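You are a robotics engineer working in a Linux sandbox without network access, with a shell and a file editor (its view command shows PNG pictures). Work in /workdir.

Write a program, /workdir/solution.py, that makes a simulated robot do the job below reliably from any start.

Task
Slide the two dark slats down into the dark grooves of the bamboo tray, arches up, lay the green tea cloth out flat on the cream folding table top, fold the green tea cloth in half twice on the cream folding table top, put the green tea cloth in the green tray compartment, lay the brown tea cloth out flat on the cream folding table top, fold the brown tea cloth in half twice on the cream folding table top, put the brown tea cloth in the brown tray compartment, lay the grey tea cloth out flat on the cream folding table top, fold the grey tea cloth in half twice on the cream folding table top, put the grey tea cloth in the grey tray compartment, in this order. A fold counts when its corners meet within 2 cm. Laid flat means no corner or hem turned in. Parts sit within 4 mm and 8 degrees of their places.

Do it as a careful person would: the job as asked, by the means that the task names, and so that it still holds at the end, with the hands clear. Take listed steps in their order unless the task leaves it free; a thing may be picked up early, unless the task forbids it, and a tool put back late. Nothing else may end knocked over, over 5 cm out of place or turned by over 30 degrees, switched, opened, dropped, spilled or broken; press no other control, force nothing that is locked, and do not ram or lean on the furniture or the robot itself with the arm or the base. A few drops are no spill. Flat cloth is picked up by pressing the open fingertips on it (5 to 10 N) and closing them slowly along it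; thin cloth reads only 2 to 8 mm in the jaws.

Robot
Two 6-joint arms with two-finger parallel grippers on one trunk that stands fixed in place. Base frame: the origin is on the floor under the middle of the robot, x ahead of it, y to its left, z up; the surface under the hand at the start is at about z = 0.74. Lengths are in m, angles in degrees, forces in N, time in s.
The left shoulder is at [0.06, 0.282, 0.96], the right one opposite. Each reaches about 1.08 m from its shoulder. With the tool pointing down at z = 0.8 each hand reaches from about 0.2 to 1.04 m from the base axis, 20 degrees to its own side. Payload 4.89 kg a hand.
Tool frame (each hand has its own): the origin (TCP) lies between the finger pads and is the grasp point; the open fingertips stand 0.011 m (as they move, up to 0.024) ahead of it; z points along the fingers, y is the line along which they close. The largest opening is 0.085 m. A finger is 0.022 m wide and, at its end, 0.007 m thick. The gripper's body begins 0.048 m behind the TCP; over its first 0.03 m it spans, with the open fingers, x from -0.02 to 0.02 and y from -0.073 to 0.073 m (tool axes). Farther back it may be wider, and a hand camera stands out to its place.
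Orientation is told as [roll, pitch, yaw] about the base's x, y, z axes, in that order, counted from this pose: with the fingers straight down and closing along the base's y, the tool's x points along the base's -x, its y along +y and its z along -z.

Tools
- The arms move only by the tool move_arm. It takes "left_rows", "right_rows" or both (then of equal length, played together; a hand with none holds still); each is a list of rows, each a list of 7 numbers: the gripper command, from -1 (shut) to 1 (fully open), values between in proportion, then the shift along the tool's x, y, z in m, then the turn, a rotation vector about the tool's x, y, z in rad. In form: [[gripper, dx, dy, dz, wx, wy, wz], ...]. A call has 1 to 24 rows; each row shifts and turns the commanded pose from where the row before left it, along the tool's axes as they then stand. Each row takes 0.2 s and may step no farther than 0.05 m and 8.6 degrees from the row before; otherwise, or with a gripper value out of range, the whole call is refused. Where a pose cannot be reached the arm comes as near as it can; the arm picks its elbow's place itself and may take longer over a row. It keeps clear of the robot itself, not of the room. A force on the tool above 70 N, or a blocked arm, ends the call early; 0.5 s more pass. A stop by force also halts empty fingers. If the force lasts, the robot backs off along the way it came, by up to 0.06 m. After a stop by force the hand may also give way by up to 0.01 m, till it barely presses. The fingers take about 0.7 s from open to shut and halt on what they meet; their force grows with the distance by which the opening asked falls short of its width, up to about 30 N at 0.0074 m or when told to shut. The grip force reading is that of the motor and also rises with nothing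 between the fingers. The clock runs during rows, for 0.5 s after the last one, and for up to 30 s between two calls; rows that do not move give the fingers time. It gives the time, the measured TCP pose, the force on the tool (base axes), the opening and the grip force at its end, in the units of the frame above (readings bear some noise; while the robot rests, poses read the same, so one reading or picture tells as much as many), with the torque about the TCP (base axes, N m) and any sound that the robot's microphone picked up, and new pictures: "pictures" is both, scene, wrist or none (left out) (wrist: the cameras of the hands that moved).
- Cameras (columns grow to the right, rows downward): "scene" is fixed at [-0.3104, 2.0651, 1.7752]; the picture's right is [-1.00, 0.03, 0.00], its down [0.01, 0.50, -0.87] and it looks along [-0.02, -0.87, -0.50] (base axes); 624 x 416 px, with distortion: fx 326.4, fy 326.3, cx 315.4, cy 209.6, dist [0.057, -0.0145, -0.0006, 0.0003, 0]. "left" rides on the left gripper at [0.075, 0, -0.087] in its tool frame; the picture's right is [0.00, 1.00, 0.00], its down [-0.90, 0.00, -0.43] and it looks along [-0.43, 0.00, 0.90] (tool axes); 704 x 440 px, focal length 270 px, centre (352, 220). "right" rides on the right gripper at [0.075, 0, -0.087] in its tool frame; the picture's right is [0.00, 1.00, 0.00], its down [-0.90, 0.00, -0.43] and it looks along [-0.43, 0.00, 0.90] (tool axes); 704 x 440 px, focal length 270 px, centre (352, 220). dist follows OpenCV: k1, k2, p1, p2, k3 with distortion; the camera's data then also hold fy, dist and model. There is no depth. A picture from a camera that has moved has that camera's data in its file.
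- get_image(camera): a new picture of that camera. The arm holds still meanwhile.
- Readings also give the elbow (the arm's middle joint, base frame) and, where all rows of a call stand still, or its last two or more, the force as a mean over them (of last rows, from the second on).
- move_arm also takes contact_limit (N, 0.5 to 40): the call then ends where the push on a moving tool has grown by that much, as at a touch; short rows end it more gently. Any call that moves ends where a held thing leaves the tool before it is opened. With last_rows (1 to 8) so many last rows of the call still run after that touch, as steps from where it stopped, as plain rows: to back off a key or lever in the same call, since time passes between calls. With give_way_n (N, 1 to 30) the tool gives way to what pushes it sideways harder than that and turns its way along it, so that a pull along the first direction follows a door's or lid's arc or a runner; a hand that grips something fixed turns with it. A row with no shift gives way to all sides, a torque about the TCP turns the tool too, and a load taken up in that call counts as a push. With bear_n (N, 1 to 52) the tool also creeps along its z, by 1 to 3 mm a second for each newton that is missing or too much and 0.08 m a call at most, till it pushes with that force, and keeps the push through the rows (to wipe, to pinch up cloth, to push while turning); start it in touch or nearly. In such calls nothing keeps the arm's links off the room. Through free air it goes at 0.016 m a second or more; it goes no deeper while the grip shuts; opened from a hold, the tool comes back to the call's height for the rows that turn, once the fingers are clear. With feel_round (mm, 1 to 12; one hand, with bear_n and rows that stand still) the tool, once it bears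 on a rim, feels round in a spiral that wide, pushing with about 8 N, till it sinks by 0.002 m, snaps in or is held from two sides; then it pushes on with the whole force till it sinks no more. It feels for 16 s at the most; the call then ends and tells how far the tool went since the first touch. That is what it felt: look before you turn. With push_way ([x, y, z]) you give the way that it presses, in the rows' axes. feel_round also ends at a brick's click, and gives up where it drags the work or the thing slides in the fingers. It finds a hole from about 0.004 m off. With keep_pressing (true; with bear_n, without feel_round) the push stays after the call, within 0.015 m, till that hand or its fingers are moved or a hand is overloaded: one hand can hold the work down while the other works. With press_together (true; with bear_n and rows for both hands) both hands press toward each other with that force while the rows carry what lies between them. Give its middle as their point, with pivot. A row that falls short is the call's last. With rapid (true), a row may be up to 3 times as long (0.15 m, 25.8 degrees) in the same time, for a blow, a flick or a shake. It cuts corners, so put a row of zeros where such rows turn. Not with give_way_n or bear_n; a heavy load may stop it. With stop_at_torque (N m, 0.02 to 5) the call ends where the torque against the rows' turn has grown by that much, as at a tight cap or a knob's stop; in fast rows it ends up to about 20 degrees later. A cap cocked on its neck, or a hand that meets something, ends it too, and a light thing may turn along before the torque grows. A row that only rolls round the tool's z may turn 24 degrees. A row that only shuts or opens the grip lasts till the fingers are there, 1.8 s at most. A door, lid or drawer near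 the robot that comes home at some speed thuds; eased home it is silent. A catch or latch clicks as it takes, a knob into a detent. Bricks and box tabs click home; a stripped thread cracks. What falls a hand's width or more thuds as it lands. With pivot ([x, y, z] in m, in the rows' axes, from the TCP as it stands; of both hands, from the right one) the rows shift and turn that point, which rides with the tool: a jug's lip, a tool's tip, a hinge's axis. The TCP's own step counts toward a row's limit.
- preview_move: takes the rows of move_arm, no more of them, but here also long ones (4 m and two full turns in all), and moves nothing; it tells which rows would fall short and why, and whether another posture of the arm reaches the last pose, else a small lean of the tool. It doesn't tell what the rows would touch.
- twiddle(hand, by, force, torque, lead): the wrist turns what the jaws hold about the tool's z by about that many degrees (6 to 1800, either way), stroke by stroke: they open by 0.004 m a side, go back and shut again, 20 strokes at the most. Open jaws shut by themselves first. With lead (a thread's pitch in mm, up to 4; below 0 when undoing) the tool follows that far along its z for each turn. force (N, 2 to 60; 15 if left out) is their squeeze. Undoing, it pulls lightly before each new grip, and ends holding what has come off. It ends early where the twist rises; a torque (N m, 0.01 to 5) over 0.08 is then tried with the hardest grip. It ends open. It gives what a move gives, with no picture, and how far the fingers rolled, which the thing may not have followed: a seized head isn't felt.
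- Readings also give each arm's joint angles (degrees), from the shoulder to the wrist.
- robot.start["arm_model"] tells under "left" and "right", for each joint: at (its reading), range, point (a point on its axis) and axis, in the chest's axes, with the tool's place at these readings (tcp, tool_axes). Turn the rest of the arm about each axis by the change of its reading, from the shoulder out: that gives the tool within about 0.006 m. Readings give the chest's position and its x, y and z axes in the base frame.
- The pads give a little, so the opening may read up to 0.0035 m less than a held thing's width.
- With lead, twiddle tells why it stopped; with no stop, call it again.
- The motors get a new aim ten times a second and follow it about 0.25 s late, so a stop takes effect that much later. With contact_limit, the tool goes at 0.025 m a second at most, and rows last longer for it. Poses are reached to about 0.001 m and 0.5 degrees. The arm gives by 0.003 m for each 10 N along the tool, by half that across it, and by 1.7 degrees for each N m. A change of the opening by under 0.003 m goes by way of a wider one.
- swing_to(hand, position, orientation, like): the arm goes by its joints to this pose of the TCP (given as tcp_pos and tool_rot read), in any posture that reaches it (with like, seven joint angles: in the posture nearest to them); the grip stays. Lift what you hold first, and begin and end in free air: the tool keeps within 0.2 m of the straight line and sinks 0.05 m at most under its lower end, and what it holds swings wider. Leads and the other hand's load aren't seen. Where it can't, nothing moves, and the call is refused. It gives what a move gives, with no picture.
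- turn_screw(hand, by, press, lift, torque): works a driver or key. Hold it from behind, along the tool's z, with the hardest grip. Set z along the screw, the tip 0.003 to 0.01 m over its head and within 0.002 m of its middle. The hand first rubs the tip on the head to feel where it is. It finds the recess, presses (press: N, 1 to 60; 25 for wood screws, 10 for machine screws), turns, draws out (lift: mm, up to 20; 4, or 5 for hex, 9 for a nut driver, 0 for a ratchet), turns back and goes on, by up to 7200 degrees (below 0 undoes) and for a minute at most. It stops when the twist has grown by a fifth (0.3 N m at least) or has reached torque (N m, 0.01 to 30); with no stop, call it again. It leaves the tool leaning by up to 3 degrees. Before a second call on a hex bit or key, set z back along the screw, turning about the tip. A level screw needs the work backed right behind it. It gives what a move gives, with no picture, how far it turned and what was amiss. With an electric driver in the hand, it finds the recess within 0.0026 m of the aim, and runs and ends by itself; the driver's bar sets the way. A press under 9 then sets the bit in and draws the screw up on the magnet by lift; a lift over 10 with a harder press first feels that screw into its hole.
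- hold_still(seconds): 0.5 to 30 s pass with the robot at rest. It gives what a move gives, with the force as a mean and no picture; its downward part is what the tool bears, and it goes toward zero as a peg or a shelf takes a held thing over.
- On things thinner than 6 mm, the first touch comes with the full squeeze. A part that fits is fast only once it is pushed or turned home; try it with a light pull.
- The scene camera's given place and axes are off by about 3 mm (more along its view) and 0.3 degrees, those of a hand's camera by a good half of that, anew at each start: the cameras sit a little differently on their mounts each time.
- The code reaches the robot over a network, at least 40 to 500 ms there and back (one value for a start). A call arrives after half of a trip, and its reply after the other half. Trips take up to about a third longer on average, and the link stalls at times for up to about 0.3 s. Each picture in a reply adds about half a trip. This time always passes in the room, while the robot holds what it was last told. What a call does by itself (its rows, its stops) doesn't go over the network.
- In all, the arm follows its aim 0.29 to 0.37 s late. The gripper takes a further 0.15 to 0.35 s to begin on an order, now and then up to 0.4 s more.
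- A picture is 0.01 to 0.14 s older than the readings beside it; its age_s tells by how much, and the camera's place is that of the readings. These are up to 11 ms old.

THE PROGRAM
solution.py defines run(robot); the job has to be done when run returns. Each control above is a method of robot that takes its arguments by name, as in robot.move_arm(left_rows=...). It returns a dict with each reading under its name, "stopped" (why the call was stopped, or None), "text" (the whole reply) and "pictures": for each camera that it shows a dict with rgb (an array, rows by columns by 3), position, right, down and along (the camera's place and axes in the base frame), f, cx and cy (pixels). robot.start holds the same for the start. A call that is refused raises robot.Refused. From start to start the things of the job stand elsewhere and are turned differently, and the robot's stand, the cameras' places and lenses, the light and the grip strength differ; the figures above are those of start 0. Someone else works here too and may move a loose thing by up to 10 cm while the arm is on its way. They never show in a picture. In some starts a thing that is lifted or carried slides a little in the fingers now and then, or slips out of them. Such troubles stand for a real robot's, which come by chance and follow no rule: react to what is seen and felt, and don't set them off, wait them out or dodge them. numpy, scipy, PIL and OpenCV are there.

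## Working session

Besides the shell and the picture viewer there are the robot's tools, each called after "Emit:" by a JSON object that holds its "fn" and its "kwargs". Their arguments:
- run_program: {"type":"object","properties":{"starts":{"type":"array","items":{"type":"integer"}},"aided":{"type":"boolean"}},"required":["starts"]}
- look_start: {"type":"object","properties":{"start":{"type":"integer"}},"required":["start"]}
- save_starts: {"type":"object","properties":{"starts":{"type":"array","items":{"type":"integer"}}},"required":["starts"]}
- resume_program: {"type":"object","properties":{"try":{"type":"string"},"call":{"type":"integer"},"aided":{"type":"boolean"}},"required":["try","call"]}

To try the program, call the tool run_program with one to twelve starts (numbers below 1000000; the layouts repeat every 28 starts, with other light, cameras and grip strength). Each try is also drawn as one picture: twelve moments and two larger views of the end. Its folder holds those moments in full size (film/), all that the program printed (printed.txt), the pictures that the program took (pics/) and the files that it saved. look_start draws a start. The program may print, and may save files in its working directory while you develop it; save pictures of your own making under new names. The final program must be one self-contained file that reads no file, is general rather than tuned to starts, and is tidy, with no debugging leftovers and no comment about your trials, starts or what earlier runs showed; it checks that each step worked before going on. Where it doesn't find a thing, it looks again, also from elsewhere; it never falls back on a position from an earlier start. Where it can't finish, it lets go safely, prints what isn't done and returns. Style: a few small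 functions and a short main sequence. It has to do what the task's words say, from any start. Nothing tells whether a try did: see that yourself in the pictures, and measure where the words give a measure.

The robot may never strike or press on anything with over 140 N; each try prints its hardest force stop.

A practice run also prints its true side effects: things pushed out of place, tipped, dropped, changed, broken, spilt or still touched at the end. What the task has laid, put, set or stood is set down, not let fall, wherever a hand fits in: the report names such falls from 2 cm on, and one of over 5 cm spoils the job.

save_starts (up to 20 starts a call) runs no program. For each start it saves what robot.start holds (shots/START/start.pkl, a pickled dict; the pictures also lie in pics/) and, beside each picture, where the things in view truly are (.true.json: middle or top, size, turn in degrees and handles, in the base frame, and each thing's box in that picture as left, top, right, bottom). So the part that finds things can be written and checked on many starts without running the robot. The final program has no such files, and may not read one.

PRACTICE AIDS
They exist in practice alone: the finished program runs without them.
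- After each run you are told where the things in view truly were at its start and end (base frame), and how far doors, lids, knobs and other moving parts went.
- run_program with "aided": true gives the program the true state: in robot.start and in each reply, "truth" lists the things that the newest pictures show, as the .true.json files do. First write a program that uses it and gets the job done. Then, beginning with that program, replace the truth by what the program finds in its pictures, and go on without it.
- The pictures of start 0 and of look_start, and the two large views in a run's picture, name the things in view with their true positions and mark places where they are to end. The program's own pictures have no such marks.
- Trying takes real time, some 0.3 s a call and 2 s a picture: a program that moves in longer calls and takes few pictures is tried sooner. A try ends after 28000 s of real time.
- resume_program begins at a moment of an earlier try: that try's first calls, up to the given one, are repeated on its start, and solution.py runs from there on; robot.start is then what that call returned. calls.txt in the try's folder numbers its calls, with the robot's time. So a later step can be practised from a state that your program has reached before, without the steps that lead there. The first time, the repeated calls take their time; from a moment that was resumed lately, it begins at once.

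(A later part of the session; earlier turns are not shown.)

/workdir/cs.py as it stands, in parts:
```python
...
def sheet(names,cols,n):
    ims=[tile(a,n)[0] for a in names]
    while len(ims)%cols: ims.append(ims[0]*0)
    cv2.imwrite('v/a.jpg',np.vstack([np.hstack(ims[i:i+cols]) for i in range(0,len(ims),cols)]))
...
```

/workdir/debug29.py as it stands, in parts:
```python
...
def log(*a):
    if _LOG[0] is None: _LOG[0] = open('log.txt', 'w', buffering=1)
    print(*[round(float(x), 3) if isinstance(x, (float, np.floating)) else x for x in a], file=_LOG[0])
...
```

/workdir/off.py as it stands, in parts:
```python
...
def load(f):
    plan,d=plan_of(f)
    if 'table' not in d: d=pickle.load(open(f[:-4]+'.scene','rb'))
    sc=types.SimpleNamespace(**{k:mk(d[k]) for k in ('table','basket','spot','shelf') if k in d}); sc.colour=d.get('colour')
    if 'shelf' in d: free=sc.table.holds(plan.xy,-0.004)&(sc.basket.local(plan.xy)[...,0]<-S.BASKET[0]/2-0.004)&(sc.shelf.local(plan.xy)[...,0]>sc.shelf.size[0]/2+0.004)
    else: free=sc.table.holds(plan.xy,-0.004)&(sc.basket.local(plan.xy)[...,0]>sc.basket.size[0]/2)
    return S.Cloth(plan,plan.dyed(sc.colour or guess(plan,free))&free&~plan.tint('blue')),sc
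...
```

View /workdir/v/a.jpg

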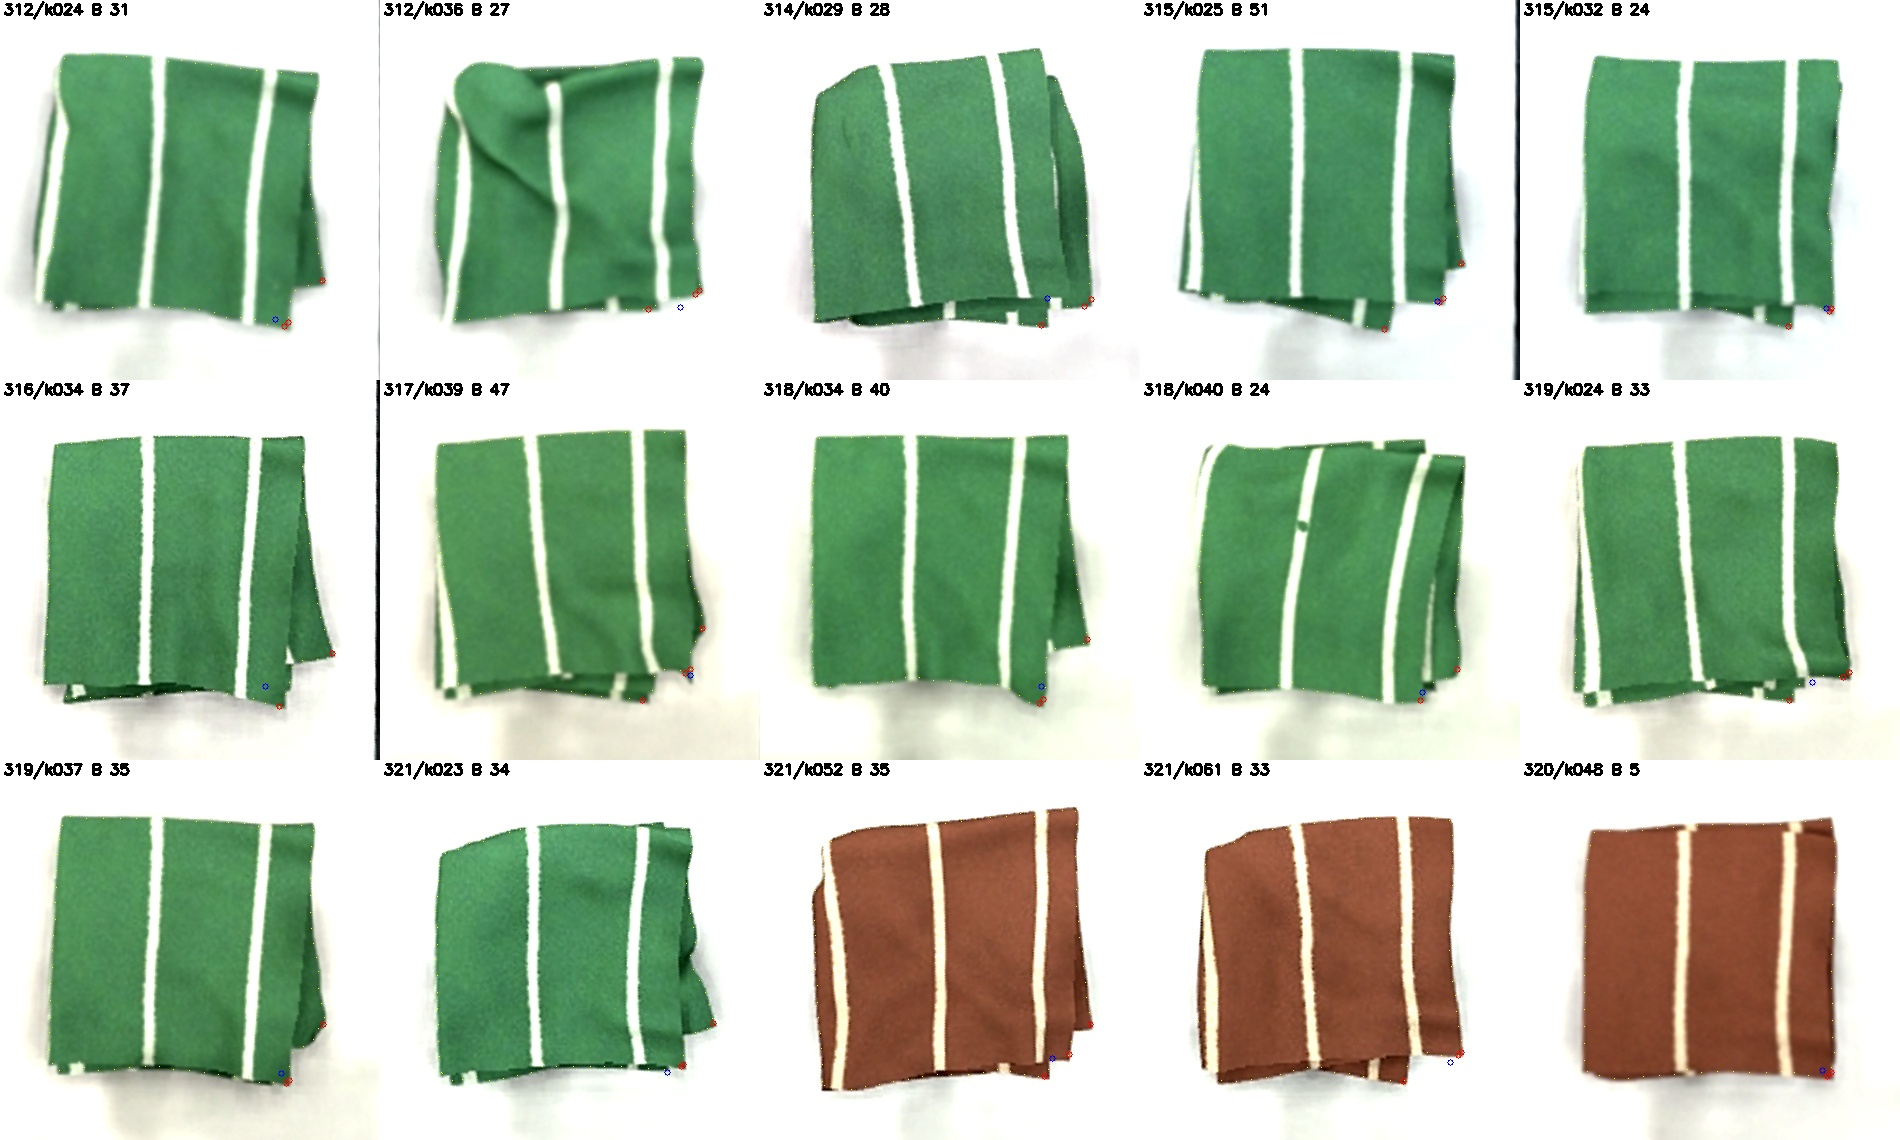

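```bash
cd /workdir; rm -f v/a.jpg; python3 - <<E
import cs
names=['313/k060:b','313/k061:b','314/k060:b','314/k061:b','318/k057:b','318/k058:b','319/k052:B','319/k053:b','319/k067:b','319/k068:b','320/k033:b','320/k034:b','320/k048:B','320/k051:b','320/k077:b','320/k078:b','321/k040:b','321/k041:b','322/k027:b','322/k028:b','322/k044:B','322/k045:B','313/k040:B','313/k041:B']
cs.sheet(['029_start'+n for n in names],6,320)
E
```

```text
(no output)
```

View /workdir/v/a.jpg

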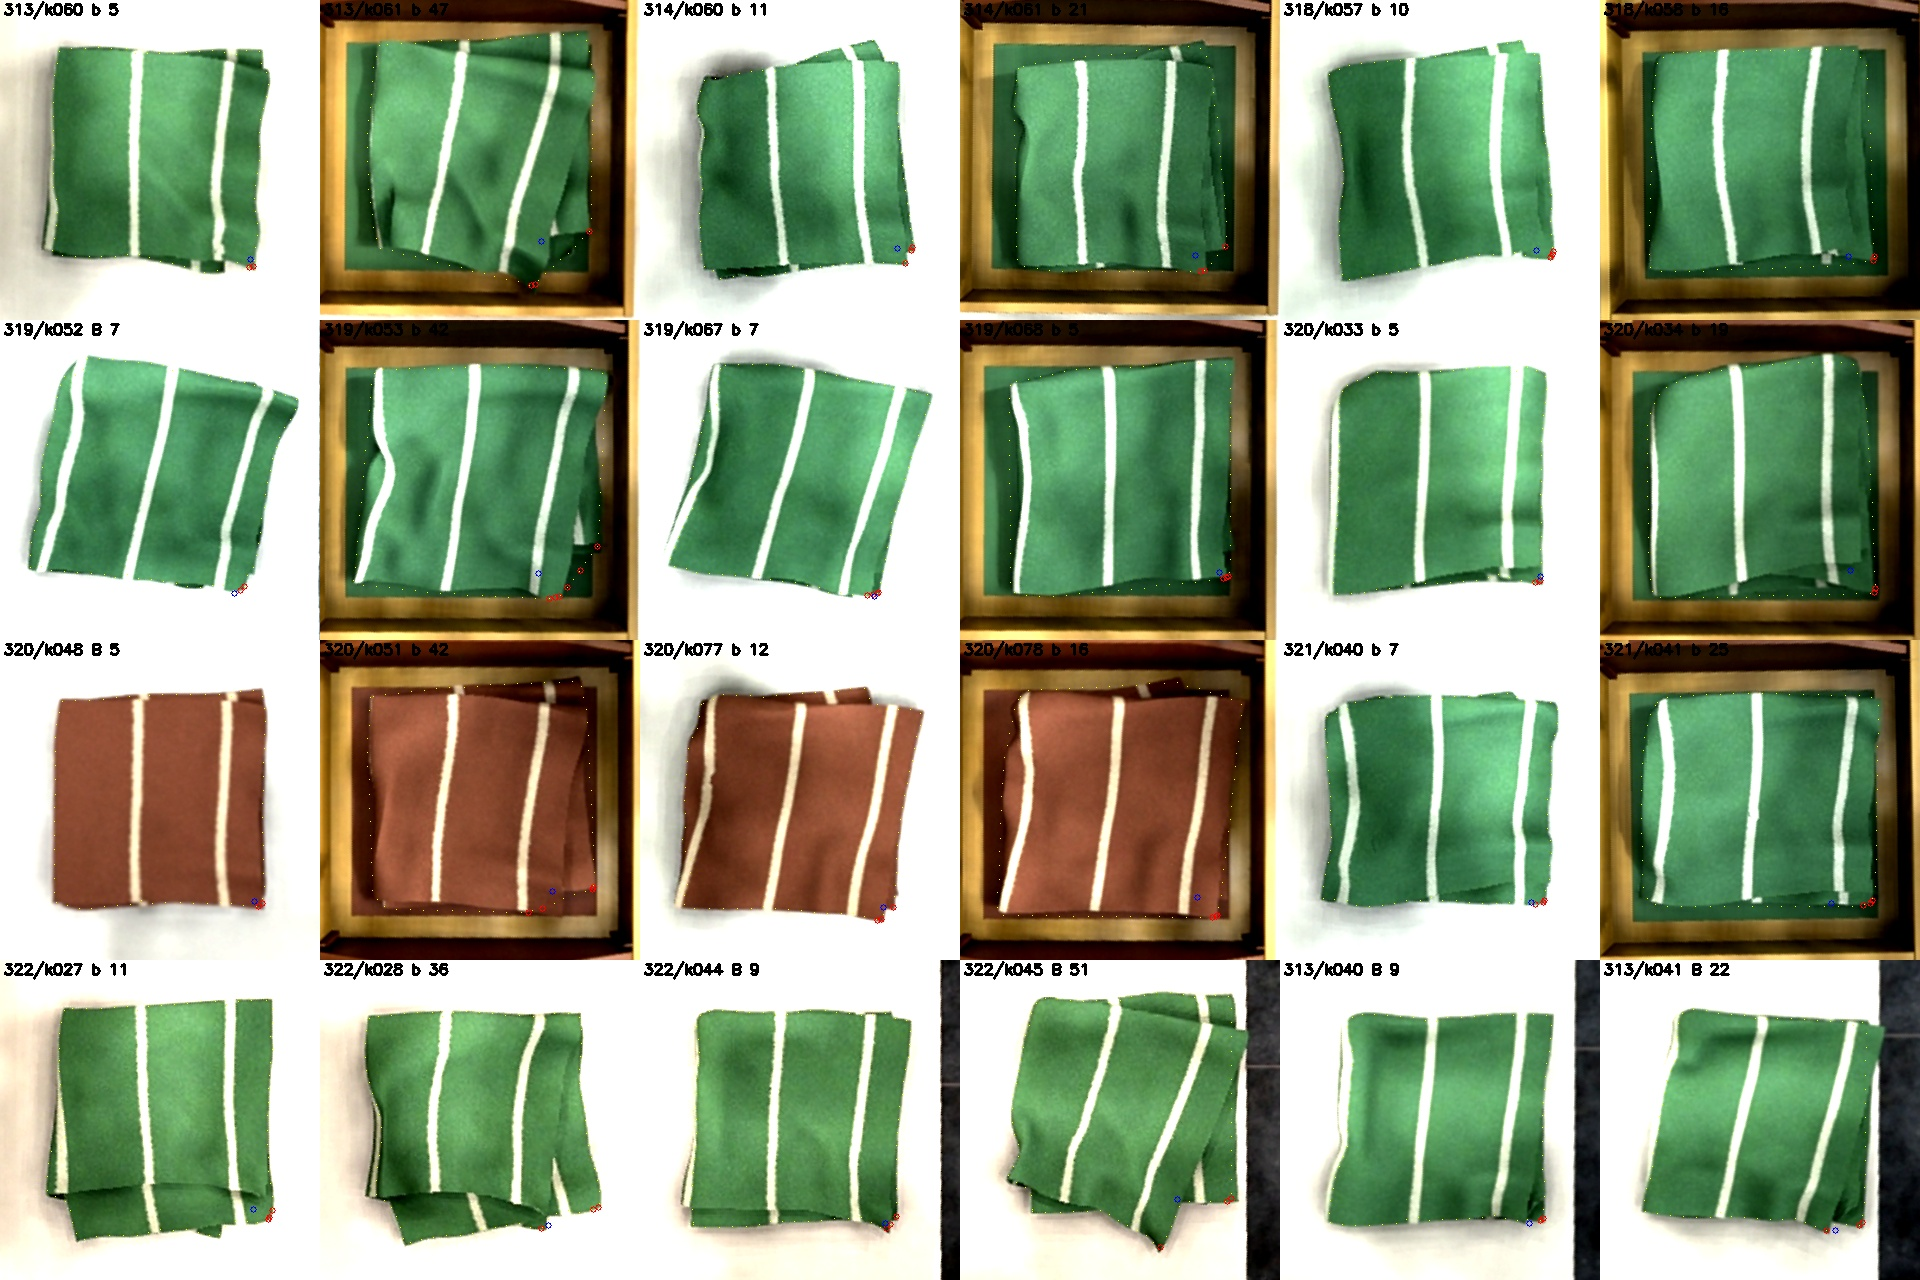

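```bash
cd /workdir; rm -f v/a.jpg; cat > hg.py <<'E'
import glob,re,pickle,cv2,numpy as np,sys
rows=[]
for d in sorted(glob.glob('runs/029_start*')):
    h=None
    for l in open(d+'/log.txt'):
        w=l.split()
        if w and w[0]=='HANG2': h=w[1]
        elif h and len(w)>1 and w[1]=='SPREAD': rows.append((int(w[4]),d,h,w[0][:4])); h=None
rows.sort()
ims=[]
for s,d,h,k in rows:
    im=np.asarray(pickle.load(open(f'{d}/{h}.pkl','rb'))['pic']['rgb'])[...,::-1]
    im=im[90:400,222:482].astype(np.float32); im=np.clip(255*(im/255)**0.7,0,255).astype(np.uint8).copy()
    cv2.putText(im,f'{d[-3:]}/{k} {s}',(3,16),0,0.6,(0,0,255),2); ims.append(im)
while len(ims)%7: ims.append(ims[0]*0)
cv2.imwrite('v/a.jpg',np.vstack([np.hstack(ims[i:i+7]) for i in range(0,len(ims),7)]))
E
python3 hg.py
```

```text
(no output)
```

View /workdir/v/a.jpg

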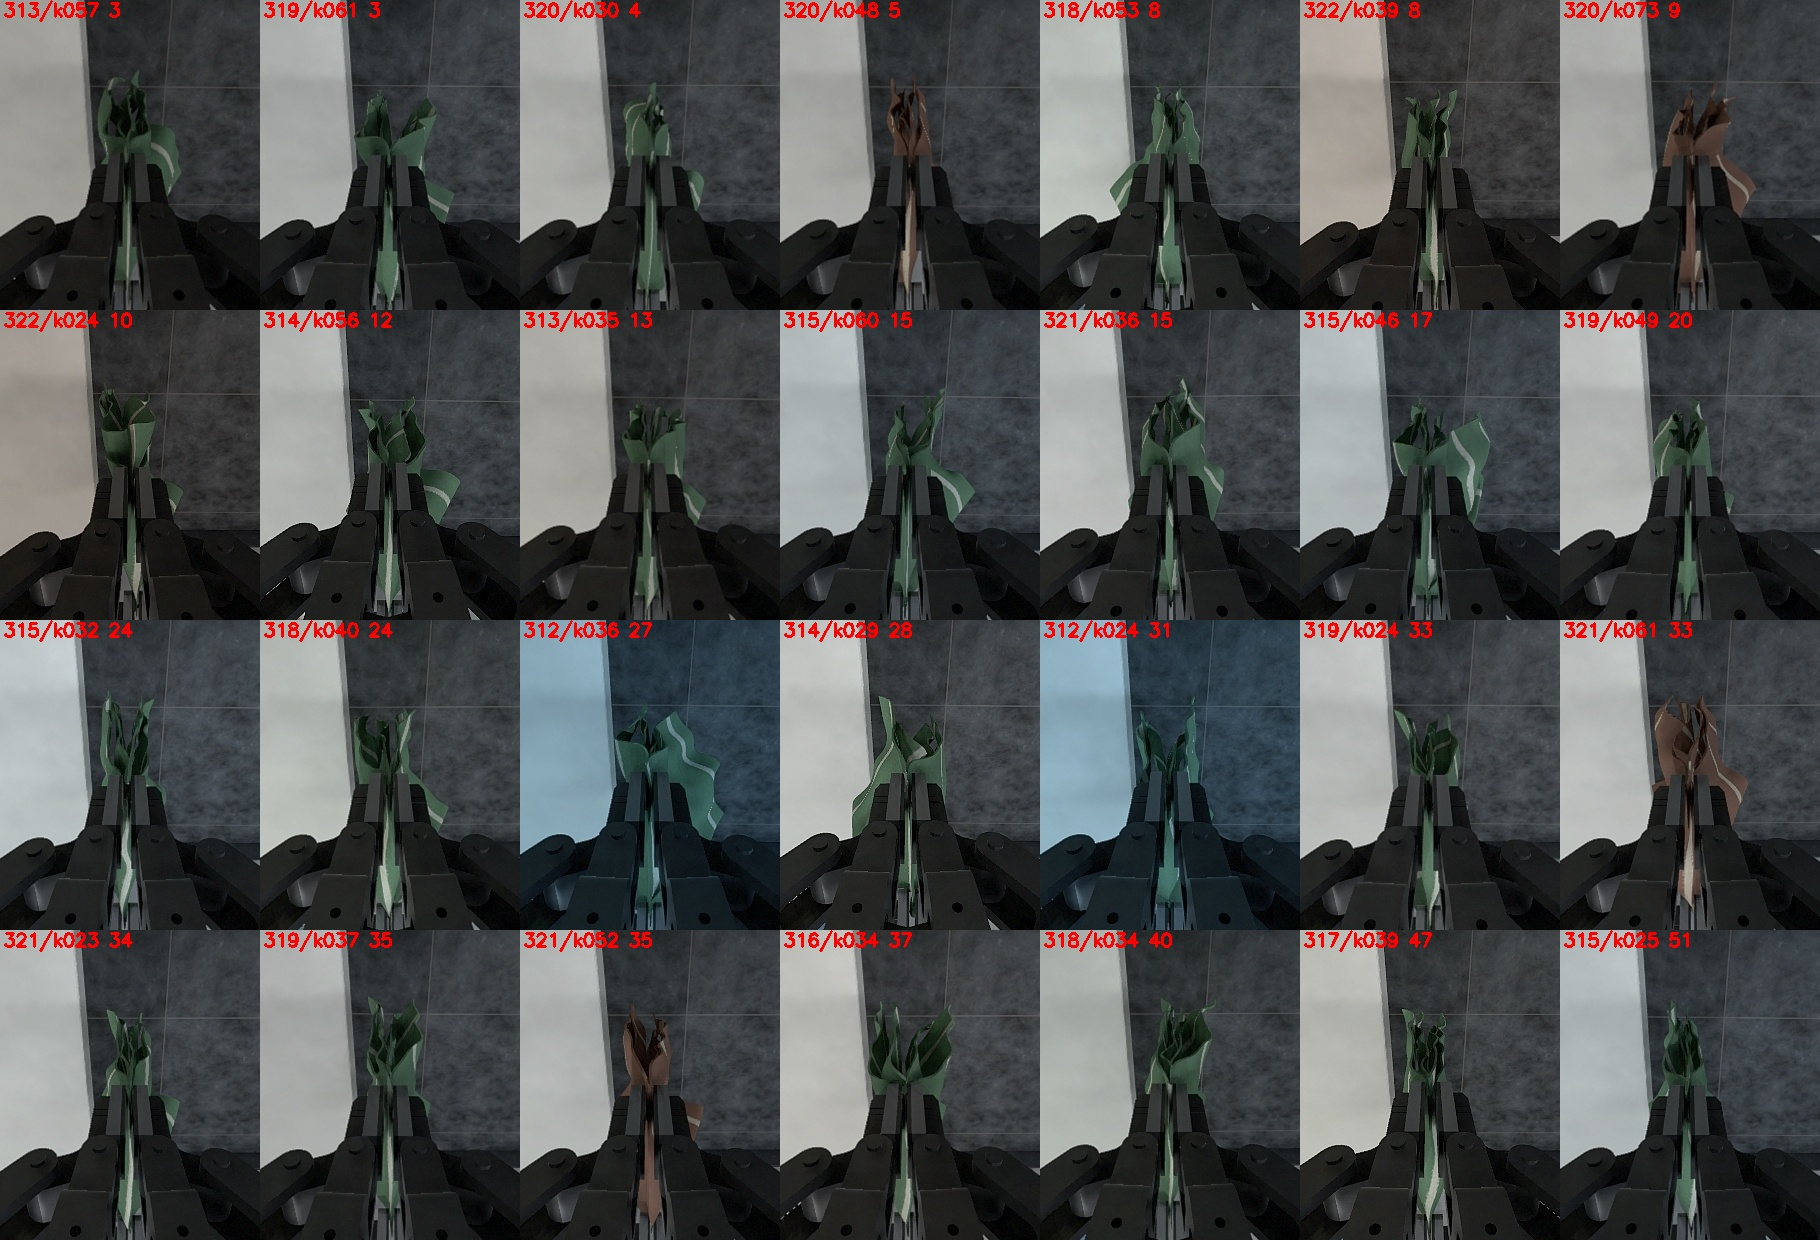

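```bash
cd /workdir; python3 - <<'E'
import glob,re
for run in ('022','023','024','025','026','027','028'):
    out=[]
    for d in sorted(glob.glob(f'runs/{run}_start*')):
        sc=[];on=False;area=None;v='';first=None
        try: L=open(d+'/log.txt').readlines()
        except: continue
        for l in L:
            w=l.split()
            if not w: continue
            if w[0]=='VARIANT': v=''.join(w[1:])
            if len(w)>1 and w[1]=='area': area=w[0][:4]
            if w[0]=='scoop': on=True; g=w[1][:6] if len(w)>1 else ''; last=area
            elif w[0]=='pinch' and on: sc.append(g[2:5]+':'+re.findall(r'[\d.]+',l)[0]); on=False
            elif 'intray' in l and sc: out.append(f"{d[-3:]} {v} {last}>{w[0][:4]} {' '.join(sc)}"); sc=[]
            elif w[0]=='FLAT': sc=[]
    print(run,' | '.join(out))
E
```

```text
022 249 00.035 k031>k035 035:3.7 | 249 10.027 k047>k050 027:1.9 035:3.2 | 249 00.035 k060>k066 035:3.7 | 250 10.035 k026>k030 035:2.8 | 250 00.027 k039>k043 027:4.6 | 250 10.035 k051>k059 035:3.1 | 251 00.027 k062>k065 027:0.0 035:8.6 027:2.9 | 252 10.027 k054>k057 027:2.4 035:3.0 | 252 00.035 k072>k075 035:2.7 027:3.2 | 253 00.035 k022>k026 035:3.6 | 253 10.027 k035>k039 027:3.4 | 253 00.035 k065>k071 035:2.9 | 254 10.035 k027>k030 035:7.2 027:2.8 | 254 00.027 k045>k048 027:2.6 035:2.6 027:3.9 | 254 10.035 k060>k066 035:2.8 | 255 00.027 k026>k027 027:6.7 035:2.6 027:2.8 | 255 10.035 k043>k046 035:2.6 027:3.6 | 255 00.027 k062>k065 027:2.2 035:3.6 | 256 10.027 k026>k029 027:1.9 035:2.8 | 256 00.035 k039>k043 035:4.0 | 256 10.027 k058>k061 027:2.7 035:4.4 | 257 00.035 k024>k028 035:3.1 | 258 10.035 k029>k032 035:8.7 027:2.1 035:3.5 | 258 00.027 k045>k048 027:1.9 035:3.6 | 258 10.035 k057>k065 035:3.0 | 259 00.027 k086>k089 027:2.3 035:4.6 | 260 10.027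 k024>k028 027:2.8 | 260 00.035 k038>k042 035:3.0
023 263  k030>k032 035:2.8 035:2.8 035:2.8 035:3.2 035:2.9 035:2.7 035:3.1 | 264  k040>k042 035:7.3 035:7.9 035:3.5 035:3.5 | 265  k035>k037 035:3.6 035:3.4 035:4.5 035:3.6 035:3.2 035:7.3 035:3.9 | 268  k031>k033 035:3.5 035:3.7 035:8.2 035:7.9 035:7.1 035:8.0 035:6.7 035:4.2 035:2.7 035:3.1 | 269  k030>k032 035:3.3 035:8.4 035:4.0 035:3.0 035:3.9 035:2.5 035:2.8 035:2.9 | 270  k035>k037 035:2.9 035:4.1 035:4.1 035:4.1 035:8.3 035:7.1 035:3.0 035:3.3 | 271  k028>k030 035:3.8 035:3.3 035:3.4 035:3.7 035:6.1 035:4.0 035:3.6 | 272  k027>k029 035:2.9 035:3.2 035:3.1 035:3.1 035:3.3 035:3.6
024 273 1 k035>k040 034:3.5 | 274 2 k039>k043 034:7.0 03:3.0 | 275 1 k033>k038 034:3.5 | 276 2 k039>k043 034:2.2 037:2.9 | 277 1 k036>k041 034:3.5 | 278 2 k041>k046 034:3.9 | 280 2 k033>k038 034:4.0 | 280 1 k055>k060 034:3.0 | 281 1 k059>k064 034:3.3 | 282 2 k033>k038 034:3.4 | 282 1 k058>k063 034:2.9 | 283 1 k034>k039 034:3.0 | 283 2 k064>k068 034:2.7 037:5.2 | 284 2 k038>k043 034:3.3
025 
026 
027 287 10- k025>k028 034:3.0 | 287 14T k066>k068 034:2.7 037:6.1 033:3.2 | 288 14- k023>k025 034:7.9 03:3.1 | 288 10T k035>k038 034:3.0 | 289 10T k029>k031 034:8.4 03:8.3 026:3.2 | 289 14T k042>k045 034:3.7 | 289 10- k062>k065 034:3.3 | 290 14T k037>k040 034:3.2 | 290 10T k053>k055 034:8.4 03:3.4 | 290 14- k064>k071 034:3.2 | 291 10T k029>k031 034:8.7 03:8.3 026:5.1 | 291 14- k040>k043 034:3.6 | 291 10T k056>k061 034:4.4 | 292 14T k043>k046 034:3.0 | 292 10- k061>k064 034:3.3 | 293 10- k027>k029 034:7.6 03:2.9 | 293 14T k042>k044 034:6.3 03:3.1 | 293 10T k065>k067 034:2.3 037:3.5 | 294 14- k024>k027 034:3.1 | 294 10T k040>k042 034:6.8 03:3.0 | 295 10T k025>k028 034:2.8 | 295 14T k039>k042 034:3.3 | 295 10- k054>k056 034:6.2 03:4.9 | 296 14T k059>k062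 034:3.7 | 297 10T k050>k052 034:2.3 037:3.0 | 297 14- k061>k064 034:3.6 | 298 14T k031>k033 034:2.6 037:4.0 | 298 10- k048>k050 034:8.6 03:3.1
028 299 BL k043>k044 033:3.2 | 299 CH k066>k069 033:4.0 | 300 CL k033>k034 033:2.7 036:7.2 032:5.9 028:3.1 | 300 FL k048>k049 033:3.4 | 302 CL k032>k033 033:3.6 | 302 BL k057>k058 033:7.8 029:3.2 | 303 CH k023>k026 033:5.3 | 304 BL k034>k035 033:3.2 | 304 CH k048>k049 033:7.1 029:2.9 | 305 BL k026>k027 033:3.9 | 306 CL k027>k028 033:3.1 | 306 FL k044>k045 033:3.3 | 306 BL k065>k066 033:8.7 029:3.7 | 308 CL k044>k045 033:3.5 | 308 FL k058>k059 033:3.1 | 309 CH k027>k028 033:7.6 029:2.8 | 309 FL k042>k043 033:3.3 | 309 BH k052>k055 033:4.6 | 310 FL k028>k029 033:8.0 029:3.3 | 310 BL k048>k049 033:4.2
```

```bash
cd /workdir; cat dev/p0_motion.py dev/p3_clothsee.py; sed -n 1,18p dev/dbg.py; grep -n "def look" -A22 dev/p1_view.py
```

```text
from contextlib import suppress
from functools import partial
from itertools import combinations, product, takewhile

import cv2
import numpy as np
from scipy import ndimage, optimize
from scipy.spatial.transform import Rotation

TABLE_Z = 0.74
UP = np.array([0., 0., 1.])
SHOULDER = {'left': np.array([0.06, 0.42, 0.96]), 'right': np.array([0.06, -0.42, 0.96])}
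HAND_DOWN = np.diag([-1., 1., -1.])
TIP = 0.024                         # shut fingertips ahead of the TCP
OPEN = 0.085
ARM_SPAN = 0.805                    # shoulder to wrist, short of a straight elbow


class Trouble(Exception):
    """A step cannot be finished."""


# ---------------------------------------------------------------- geometry
# A pose is [x, y, z, yaw, lean x, lean y]: the place of the shut fingertips, the turn
# of the hand about the vertical and the lean of the fingers from it, in degrees.

def heading(degrees):
    return np.array([np.cos(np.radians(degrees)), np.sin(np.radians(degrees))])


def bearing(v):
    return np.degrees(np.arctan2(v[1], v[0]))


def wrap(degrees, period=360):
    return (degrees + period / 2) % period - period / 2


def unit(v):
    return v / max(np.linalg.norm(v), 1e-9)


def dist(a, b):
    return np.linalg.norm(np.asarray(a)[:2] - np.asarray(b)[:2])


def pose(xy, height, yaw, lean=(0, 0)):
    return np.array([xy[0], xy[1], TABLE_Z + height, yaw, lean[0], lean[1]], float)


def raised(p, by):
    return p + [0, 0, by, 0, 0, 0]


def shifted(p, by, height=0.):
    return p + np.r_[by, height, 0, 0, 0]


def axes(p):
    lean, turn = (cv2.Rodrigues(np.radians(v))[0] for v in ([p[5], -p[4], 0.], [0., 0., p[3]]))
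    return lean @ turn @ HAND_DOWN


def as_pose(place, turn, yaw):
    """The pose for a rotation of the hand from pointing straight down, with its yaw counted nearest to the given one."""
    z = -turn.apply(UP)
    lean = unit(z[:2]) * np.degrees(np.arccos(np.clip(-z[2], -1, 1)))
    about_z = (Rotation.from_rotvec([-lean[1], lean[0], 0], degrees=True) * turn).as_rotvec(degrees=True)[2]
    return np.r_[place, yaw + wrap(about_z - yaw), lean]


def leaning(p, by):
    """The pose swung about its fingertips, so that the fingers lean by that much more."""
    turn = Rotation.from_rotvec([by[1], -by[0], 0], degrees=True) * Rotation.from_matrix(axes(p) @ HAND_DOWN)
    return as_pose(p[:3], turn, p[3])


def tcp(p):
    return p[:3] - TIP * axes(p)[:, 2]


def wrist(hand, p):
    """The direction of the arm's plane, and the place of the wrist's first joint."""
    z = axes(p)[:, 2]
    middle = p[:3] - (0.242 + TIP) * z
    way = middle - SHOULDER[hand]
    offset = np.degrees(np.arcsin(min(1, 0.134 / np.hypot(*way[:2]))))
    azimuth = bearing(way) + (offset if hand == 'left' else -offset)
    out = np.append(heading(azimuth), 0)
    return azimuth, middle - 0.1 * unit(out * -z[2] + UP * (z @ out))


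def arm_plane(hand, p):
    """The direction of the arm's plane, and the wrist's distance from the shoulder in it."""
    azimuth, joint = wrist(hand, p)
    joint = joint - SHOULDER[hand]
    return azimuth, np.hypot(joint[:2] @ heading(azimuth), joint[2])


def balls(hand, p, gap):
    """Middles and radii of balls that cover the hand, its camera and its wrist."""
    finger = [(gap / 2 + 0.003, -0.012, 0.012), (gap / 2 + 0.005, -0.032, 0.014), (gap / 2 + 0.012, -0.055, 0.02),
              (0.04, -0.09, 0.03)]
    local = np.array([(0, side * y, z, radius) for side in (1, -1) for y, z, radius in finger]
                     + [(0.075, 0, -0.115, 0.038), (0, 0, -0.13, 0.05), (0, 0, -0.19, 0.05), (0, 0, -0.26, 0.055)])
    return np.vstack([p[:3] + local[:, :3] @ axes(p).T, wrist(hand, p)[1]]), np.append(local[:, 3], 0.055)


def room_between(poses, gap):
    (a, ra), (b, rb) = (balls(hand, poses[hand], gap) for hand in SHOULDER)
    return (np.linalg.norm(a[:, None] - b, axis=2) - ra[:, None] - rb).min()


def reaches(hand, p):
    azimuth, span = arm_plane(hand, p)
    return span <= ARM_SPAN + 1e-3 and abs(p[3] - azimuth) < 172


def in_reach(hand, p):
    """The pose with the fingers leaning outward as far as the arm needs to get there."""
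    p = np.array(p, float)
    out = unit(p[:2] - SHOULDER[hand][:2])
    while arm_plane(hand, p)[1] > ARM_SPAN:
        if p[4:] @ out < (45 if p[2] < TABLE_Z + 0.05 else 55):
            p[4:] += out
        else:
            p[:2] -= 0.002 * out
    azimuth = arm_plane(hand, p)[0]
    p[3] = np.clip(p[3], azimuth - 171, azimuth + 171)
    return p


# ---------------------------------------------------------------- arms

class Arms:
    """Turns poses into rows of move_arm and keeps the newest readings."""

    def __init__(self, robot):
        self.robot, self.reply = robot, robot.start
        self.aim = {hand: np.zeros(6) for hand in SHOULDER}
        self.aim = {hand: self.where(hand) for hand in SHOULDER}
        self.gap = {hand: self.width(hand) if self.width(hand) > 0.012 else 0. for hand in SHOULDER}
        self.calls = 0  #dbg

    def where(self, hand):
        turn = Rotation.from_euler('xyz', self.reply[hand + '_tool_rot'], degrees=True)
        return as_pose(self.reply[hand + '_tcp_pos'] - TIP * turn.apply(UP), turn, self.aim[hand][3])

    def force(self, hand):
        return np.array(self.reply[hand + '_ft_force'])

    def width(self, hand):
        return self.reply[hand + '_width']

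    def picture(self, hand):
        self.calls += 1  #dbg
        reply = self.robot.get_image(camera=hand); self.truth = reply.get('truth'); return reply['pictures'][hand]  #dbg
        return self.robot.get_image(camera=hand)['pictures'][hand]

    def play(self, paths, gaps=None, rest=0, **options):
        """Runs one pose a row for each hand; gaps are the openings, one or one a row. False if stopped."""
        paths = {hand: list(path) + [path[-1]] * rest for hand, path in paths.items()}
        count = len(next(iter(paths.values())))
        gaps = {hand: np.broadcast_to((gaps or {}).get(hand, self.gap[hand]), count) for hand in paths}
        for first in range(0, count, 24):
            rows = {}
            for hand, path in paths.items():
                rows[hand + '_rows'] = []
                for p, gap in zip(path[first:first + 24], gaps[hand][first:]):
                    was = axes(self.aim[hand]).T
                    row = np.r_[np.clip(2 * gap / OPEN - 1, -1, 1), was @ (tcp(p) - tcp(self.aim[hand])),
                                Rotation.from_matrix(was @ axes(p)).as_rotvec()]
                    rows[hand + '_rows'].append(row.tolist())
                    self.aim[hand], self.gap[hand] = np.array(p), gap
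            t0, s0 = time.time(), self.reply['time_s']  #dbg
            self.reply = self.robot.move_arm(**rows, **options)
            log_call(self, paths, rows, t0, s0)  #dbg
            off = {hand: np.linalg.norm(self.where(hand)[:3] - self.aim[hand][:3]) for hand in paths}
            failed = self.reply['stopped'] or (max(off.values()) > 0.02 and 'bear_n' not in options)
            for hand in paths:
                settled = rest and first + 24 >= count and np.linalg.norm(self.force(hand)) < 2.5
                if failed or 'bear_n' in options or (settled and off[hand] > 0.002):
                    self.aim[hand] = self.where(hand)
            if failed:
                return False
        return True

    def move(self, ways, gaps=None, step=0.045, turn=8., **options):
        """Takes each hand through its list of poses, both in step."""
        paths = {hand: [self.aim[hand]] for hand in ways}
        for goals in zip(*ways.values()):
            ends = {hand: (paths[hand][-1], in_reach(hand, goal)) for hand, goal in zip(ways, goals)}
            count = max(int(max(np.linalg.norm(tcp(b) - tcp(a)) / step, np.linalg.norm(b[3:] - a[3:]) / turn)) + 1
                        for a, b in ends.values())
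            for hand, (a, b) in ends.items():
                paths[hand] += [in_reach(hand, a + (b - a) * k / count) for k in range(1, count + 1)]
        limit = (0.14, 24) if options.get('rapid') else (0.048, 8.3)
        rows = {hand: [] for hand in ways}
        for k in range(1, len(next(iter(paths.values())))):
            parts = max(int(max(np.linalg.norm(tcp(p[k]) - tcp(p[k - 1])) / limit[0],
                                np.linalg.norm(p[k][3:] - p[k - 1][3:]) / limit[1])) + 1 for p in paths.values())
            for hand, p in paths.items():
                rows[hand] += list(np.linspace(p[k - 1], p[k], parts + 1)[1:])
        return self.play(rows, gaps, **options)

    def travel(self, goals, gaps=None, clear=0.11):
        """Brings empty hands to their poses, over everything that stands on the table."""
        ways = {}
        for hand, goal in goals.items():
            here = self.aim[hand]
            ways[hand] = [raised(p, max(0, TABLE_Z + clear - p[2])) for p in (here, goal)]
        for _ in range(2):
            if any(self.aim[hand][2] < TABLE_Z + clear - 0.005 for hand in goals):
                self.move({hand: way[:1] for hand, way in ways.items()})
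            if self.move({hand: way[1:] for hand, way in ways.items()}, gaps, step=0.07, turn=17, rapid=True, rest=2):
                return True
        return False

    def settle(self, hand, goal):
        """Goes to the pose and trims away the error that long moves gather."""
        for _ in range(4):
            if not self.move({hand: [goal]}, step=0.03, rest=1):
                return False
            self.aim[hand] = self.where(hand)
            if dist(self.aim[hand], goal) < 0.0005:
                break
        return True

    def grip(self, hands, gap):
        self.play({hand: [self.aim[hand]] for hand in hands}, {hand: gap for hand in hands})


# ---------------------------------------------------------------- seeing cloth

SIDE = 0.245                        # of a tea cloth
STRIPE = 0.0175                     # from a hem to the stripe along it


def grain(lines):
    """A complex number: its size, up to 1, tells how parallel the lines are; its angle is twice the bearing across them."""
    down, right = np.gradient(cv2.GaussianBlur(lines * 1., (0, 0), 2))
    slope = right + 1j * down
    return (slope ** 2).sum() / max(1e-9, (abs(slope) ** 2).sum())


class Tip:
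    """A point of a cloth's outline; score tells how much it looks like a corner of the cloth itself."""

    def __init__(self, index, xy, inward, angle):
        self.index, self.xy, self.inward, self.angle = index, xy, inward, angle
        self.score, self.held = 0., False


class Cloth:
    """What one picture shows of a cloth, given the cells that have its colour."""

    def __init__(self, plan, cells):
        self.plan, self.mask = plan, ndimage.binary_fill_holes(blob(cells, 7, 2))
        self.area = self.mask.sum() * plan.cell ** 2
        self.outline = plan.outline(self.mask) if self.area > 0.002 else None
        self.depth = cv2.distanceTransform(self.mask.astype(np.uint8), cv2.DIST_L2, 5) * plan.cell
        if self.outline is not None:
            ridges = cv2.morphologyEx(-plan.dark, cv2.MORPH_TOPHAT, disc(7))
            self.stripes = np.clip(ridges / max(0.1, np.percentile(ridges[self.mask], 95)) * 2 - 0.4, 0, 1)

    def corner_fit(self, xy, inward):
        """How well the picture of a corner, with its stripe, fits near that place and bearing."""
        run = np.arange(0.006, 0.043, 0.004)
        beside = lambda *offsets: np.array([[(a, b) for a in run] for b in offsets])
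        edges = [np.concatenate([beside(b), beside(b)[..., ::-1]]) for b in (0.004, -0.004)]
        shifts = np.stack(np.meshgrid(*[np.arange(-0.004, 0.0041, 0.002)] * 2), -1).reshape(-1, 1, 1, 2)
        best = (0, inward)
        for handed, turn, spread in product((1, -1), range(-15, 16, 5), (39, 45, 51)):
            frame = np.array([heading(inward + turn - spread * handed), heading(inward + turn + spread * handed)])
            read = lambda layer, lines: self.plan.at(layer, xy + shifts + lines @ frame)
            inside, outside = (read(self.depth, lines).clip(0, 0.001).mean((1, 2)) * 1000 for lines in edges)
            stripe = read(self.stripes, beside(STRIPE - 0.002, STRIPE + 0.002)).max(1).mean(1)
            plain = 1 - read(self.stripes, beside(0.006, STRIPE + 0.011, STRIPE + 0.02)).mean((1, 2))
            best = max(best, ((inside ** 3 * (1 - outside) ** 2 * stripe ** 2 * plain ** 3).max(), inward + turn))
        return best

    def point(self, index):
        back, ahead = (self.outline[(index + k) % len(self.outline)] - self.outline[index] for k in (-18, 18))
        angle = (bearing(ahead) - bearing(back)) % 360
        return Tip(index, self.outline[index], bearing(back) + angle / 2, angle)

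    def sharp_points(self):
        points = [self.point(k) for k in range(len(self.outline))]
        angles = np.array([point.angle + 1e-6 * point.index for point in points])
        tips = [points[k] for k in np.flatnonzero(angles == ndimage.minimum_filter1d(angles, 31, mode='wrap'))
                if angles[k] < 135]
        for tip in tips:
            tip.score, tip.inward = self.corner_fit(tip.xy, tip.inward)
        return tips

    def corners(self, angle):
        """The box round the cloth, and the points of the outline that lie farthest into its corners, in turn."""
        box = box_round(self.outline, angle)
        return box, [self.point(np.argmax(self.outline @ heading(box.angle + turn))) for turn in (135, 45, -45, -135)]

    def arc(self, a, b):
        """The shorter stretch of the outline between two of its points."""
        low, high = sorted((a.index, b.index))
        return min(self.outline[low:high + 1], np.vstack([self.outline[high:], self.outline[:low + 1]]), key=len)

    def bow(self, a, b):
        """How far the outline strays from the straight line between two of its points."""
        return np.abs((self.arc(a, b) - a.xy) @ heading(bearing(b.xy - a.xy) + 90)).max()

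    def pinch_place(self, xy, across, gap, inset):
        """The place nearest to xy at which both open fingertips, closing along across, stand on cloth."""
        places = xy + np.stack(np.meshgrid(*[np.arange(-0.05, 0.051, 0.0015)] * 2), -1).reshape(-1, 2)
        reach = (gap / 2 + 0.0035) * heading(across)
        depth = np.minimum(*(self.plan.at(self.depth, places + side * reach) for side in (1, -1)))
        return places[np.argmin(np.linalg.norm(places - xy, axis=1) + 20 * np.maximum(0, inset - depth))]
import os, re, sys, time, pickle
np.set_printoptions(precision=3, suppress=True, linewidth=200)
_LOG = [None, 0]
def START(): return int(re.search(r'start(\d+)', os.getcwd()).group(1))
def log(*a):
    if _LOG[0] is None: _LOG[0] = open('log.txt', 'w', buffering=1)
    print(*[round(float(x), 3) if isinstance(x, (float, np.floating)) else x for x in a], file=_LOG[0])
def log_call(s, paths, rows, t0, s0):
    s.calls += 1
    m = f"  #{s.calls} t{s.reply['time_s']:.0f} n{len(list(rows.values())[0])} {s.reply['time_s']-s0:.1f}/{time.time()-t0:.0f}s"
    for h in paths:
        w = s.where(h); e = np.round((w[:3] - s.aim[h][:3]) * 1000).astype(int)
        m += f" {h[0].upper()} {w[0]:.3f} {w[1]:.3f} h{w[2]-TABLE_Z:.3f} y{w[3]:.0f} l{np.hypot(*w[4:]):.0f}" + (f" e{e}" if abs(e).max() > 2 else '') + f" w{s.width(h)*1000:.1f}"
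        if np.linalg.norm(s.force(h)) > 2: m += f" F{s.force(h)}"
    n = len(next(iter(paths.values())))
    room = min(room_between({h: paths[h][k] if h in paths else s.aim[h] for h in SHOULDER}, 0.04) for k in range(n))
    if room < 0.0: m += f' ROOM {room:.3f}'
    if s.reply['stopped']: m += ' STOP ' + s.reply['stopped'][11:100]
148:def look(arms, hand, xy, height, yaw, half, level=0.002, cell=0.001, others=None):
149-    """The plan round xy, at that level over the table, from a camera that high."""
150-    arms.travel({**(others or {}), hand: viewpoint(hand, xy, height, yaw)}, {hand: OPEN})
151-    pic = arms.picture(hand)
152-    plan = Plan(pic, hidden(pic, arms, hand), xy, half, level, cell)
153-    plan.name = keep(hand, pic=pic, cov=np.packbits(hidden(pic, arms, hand)), args=(xy, half, level, cell), truth=arms.truth)  #dbg
154-    return plan
```

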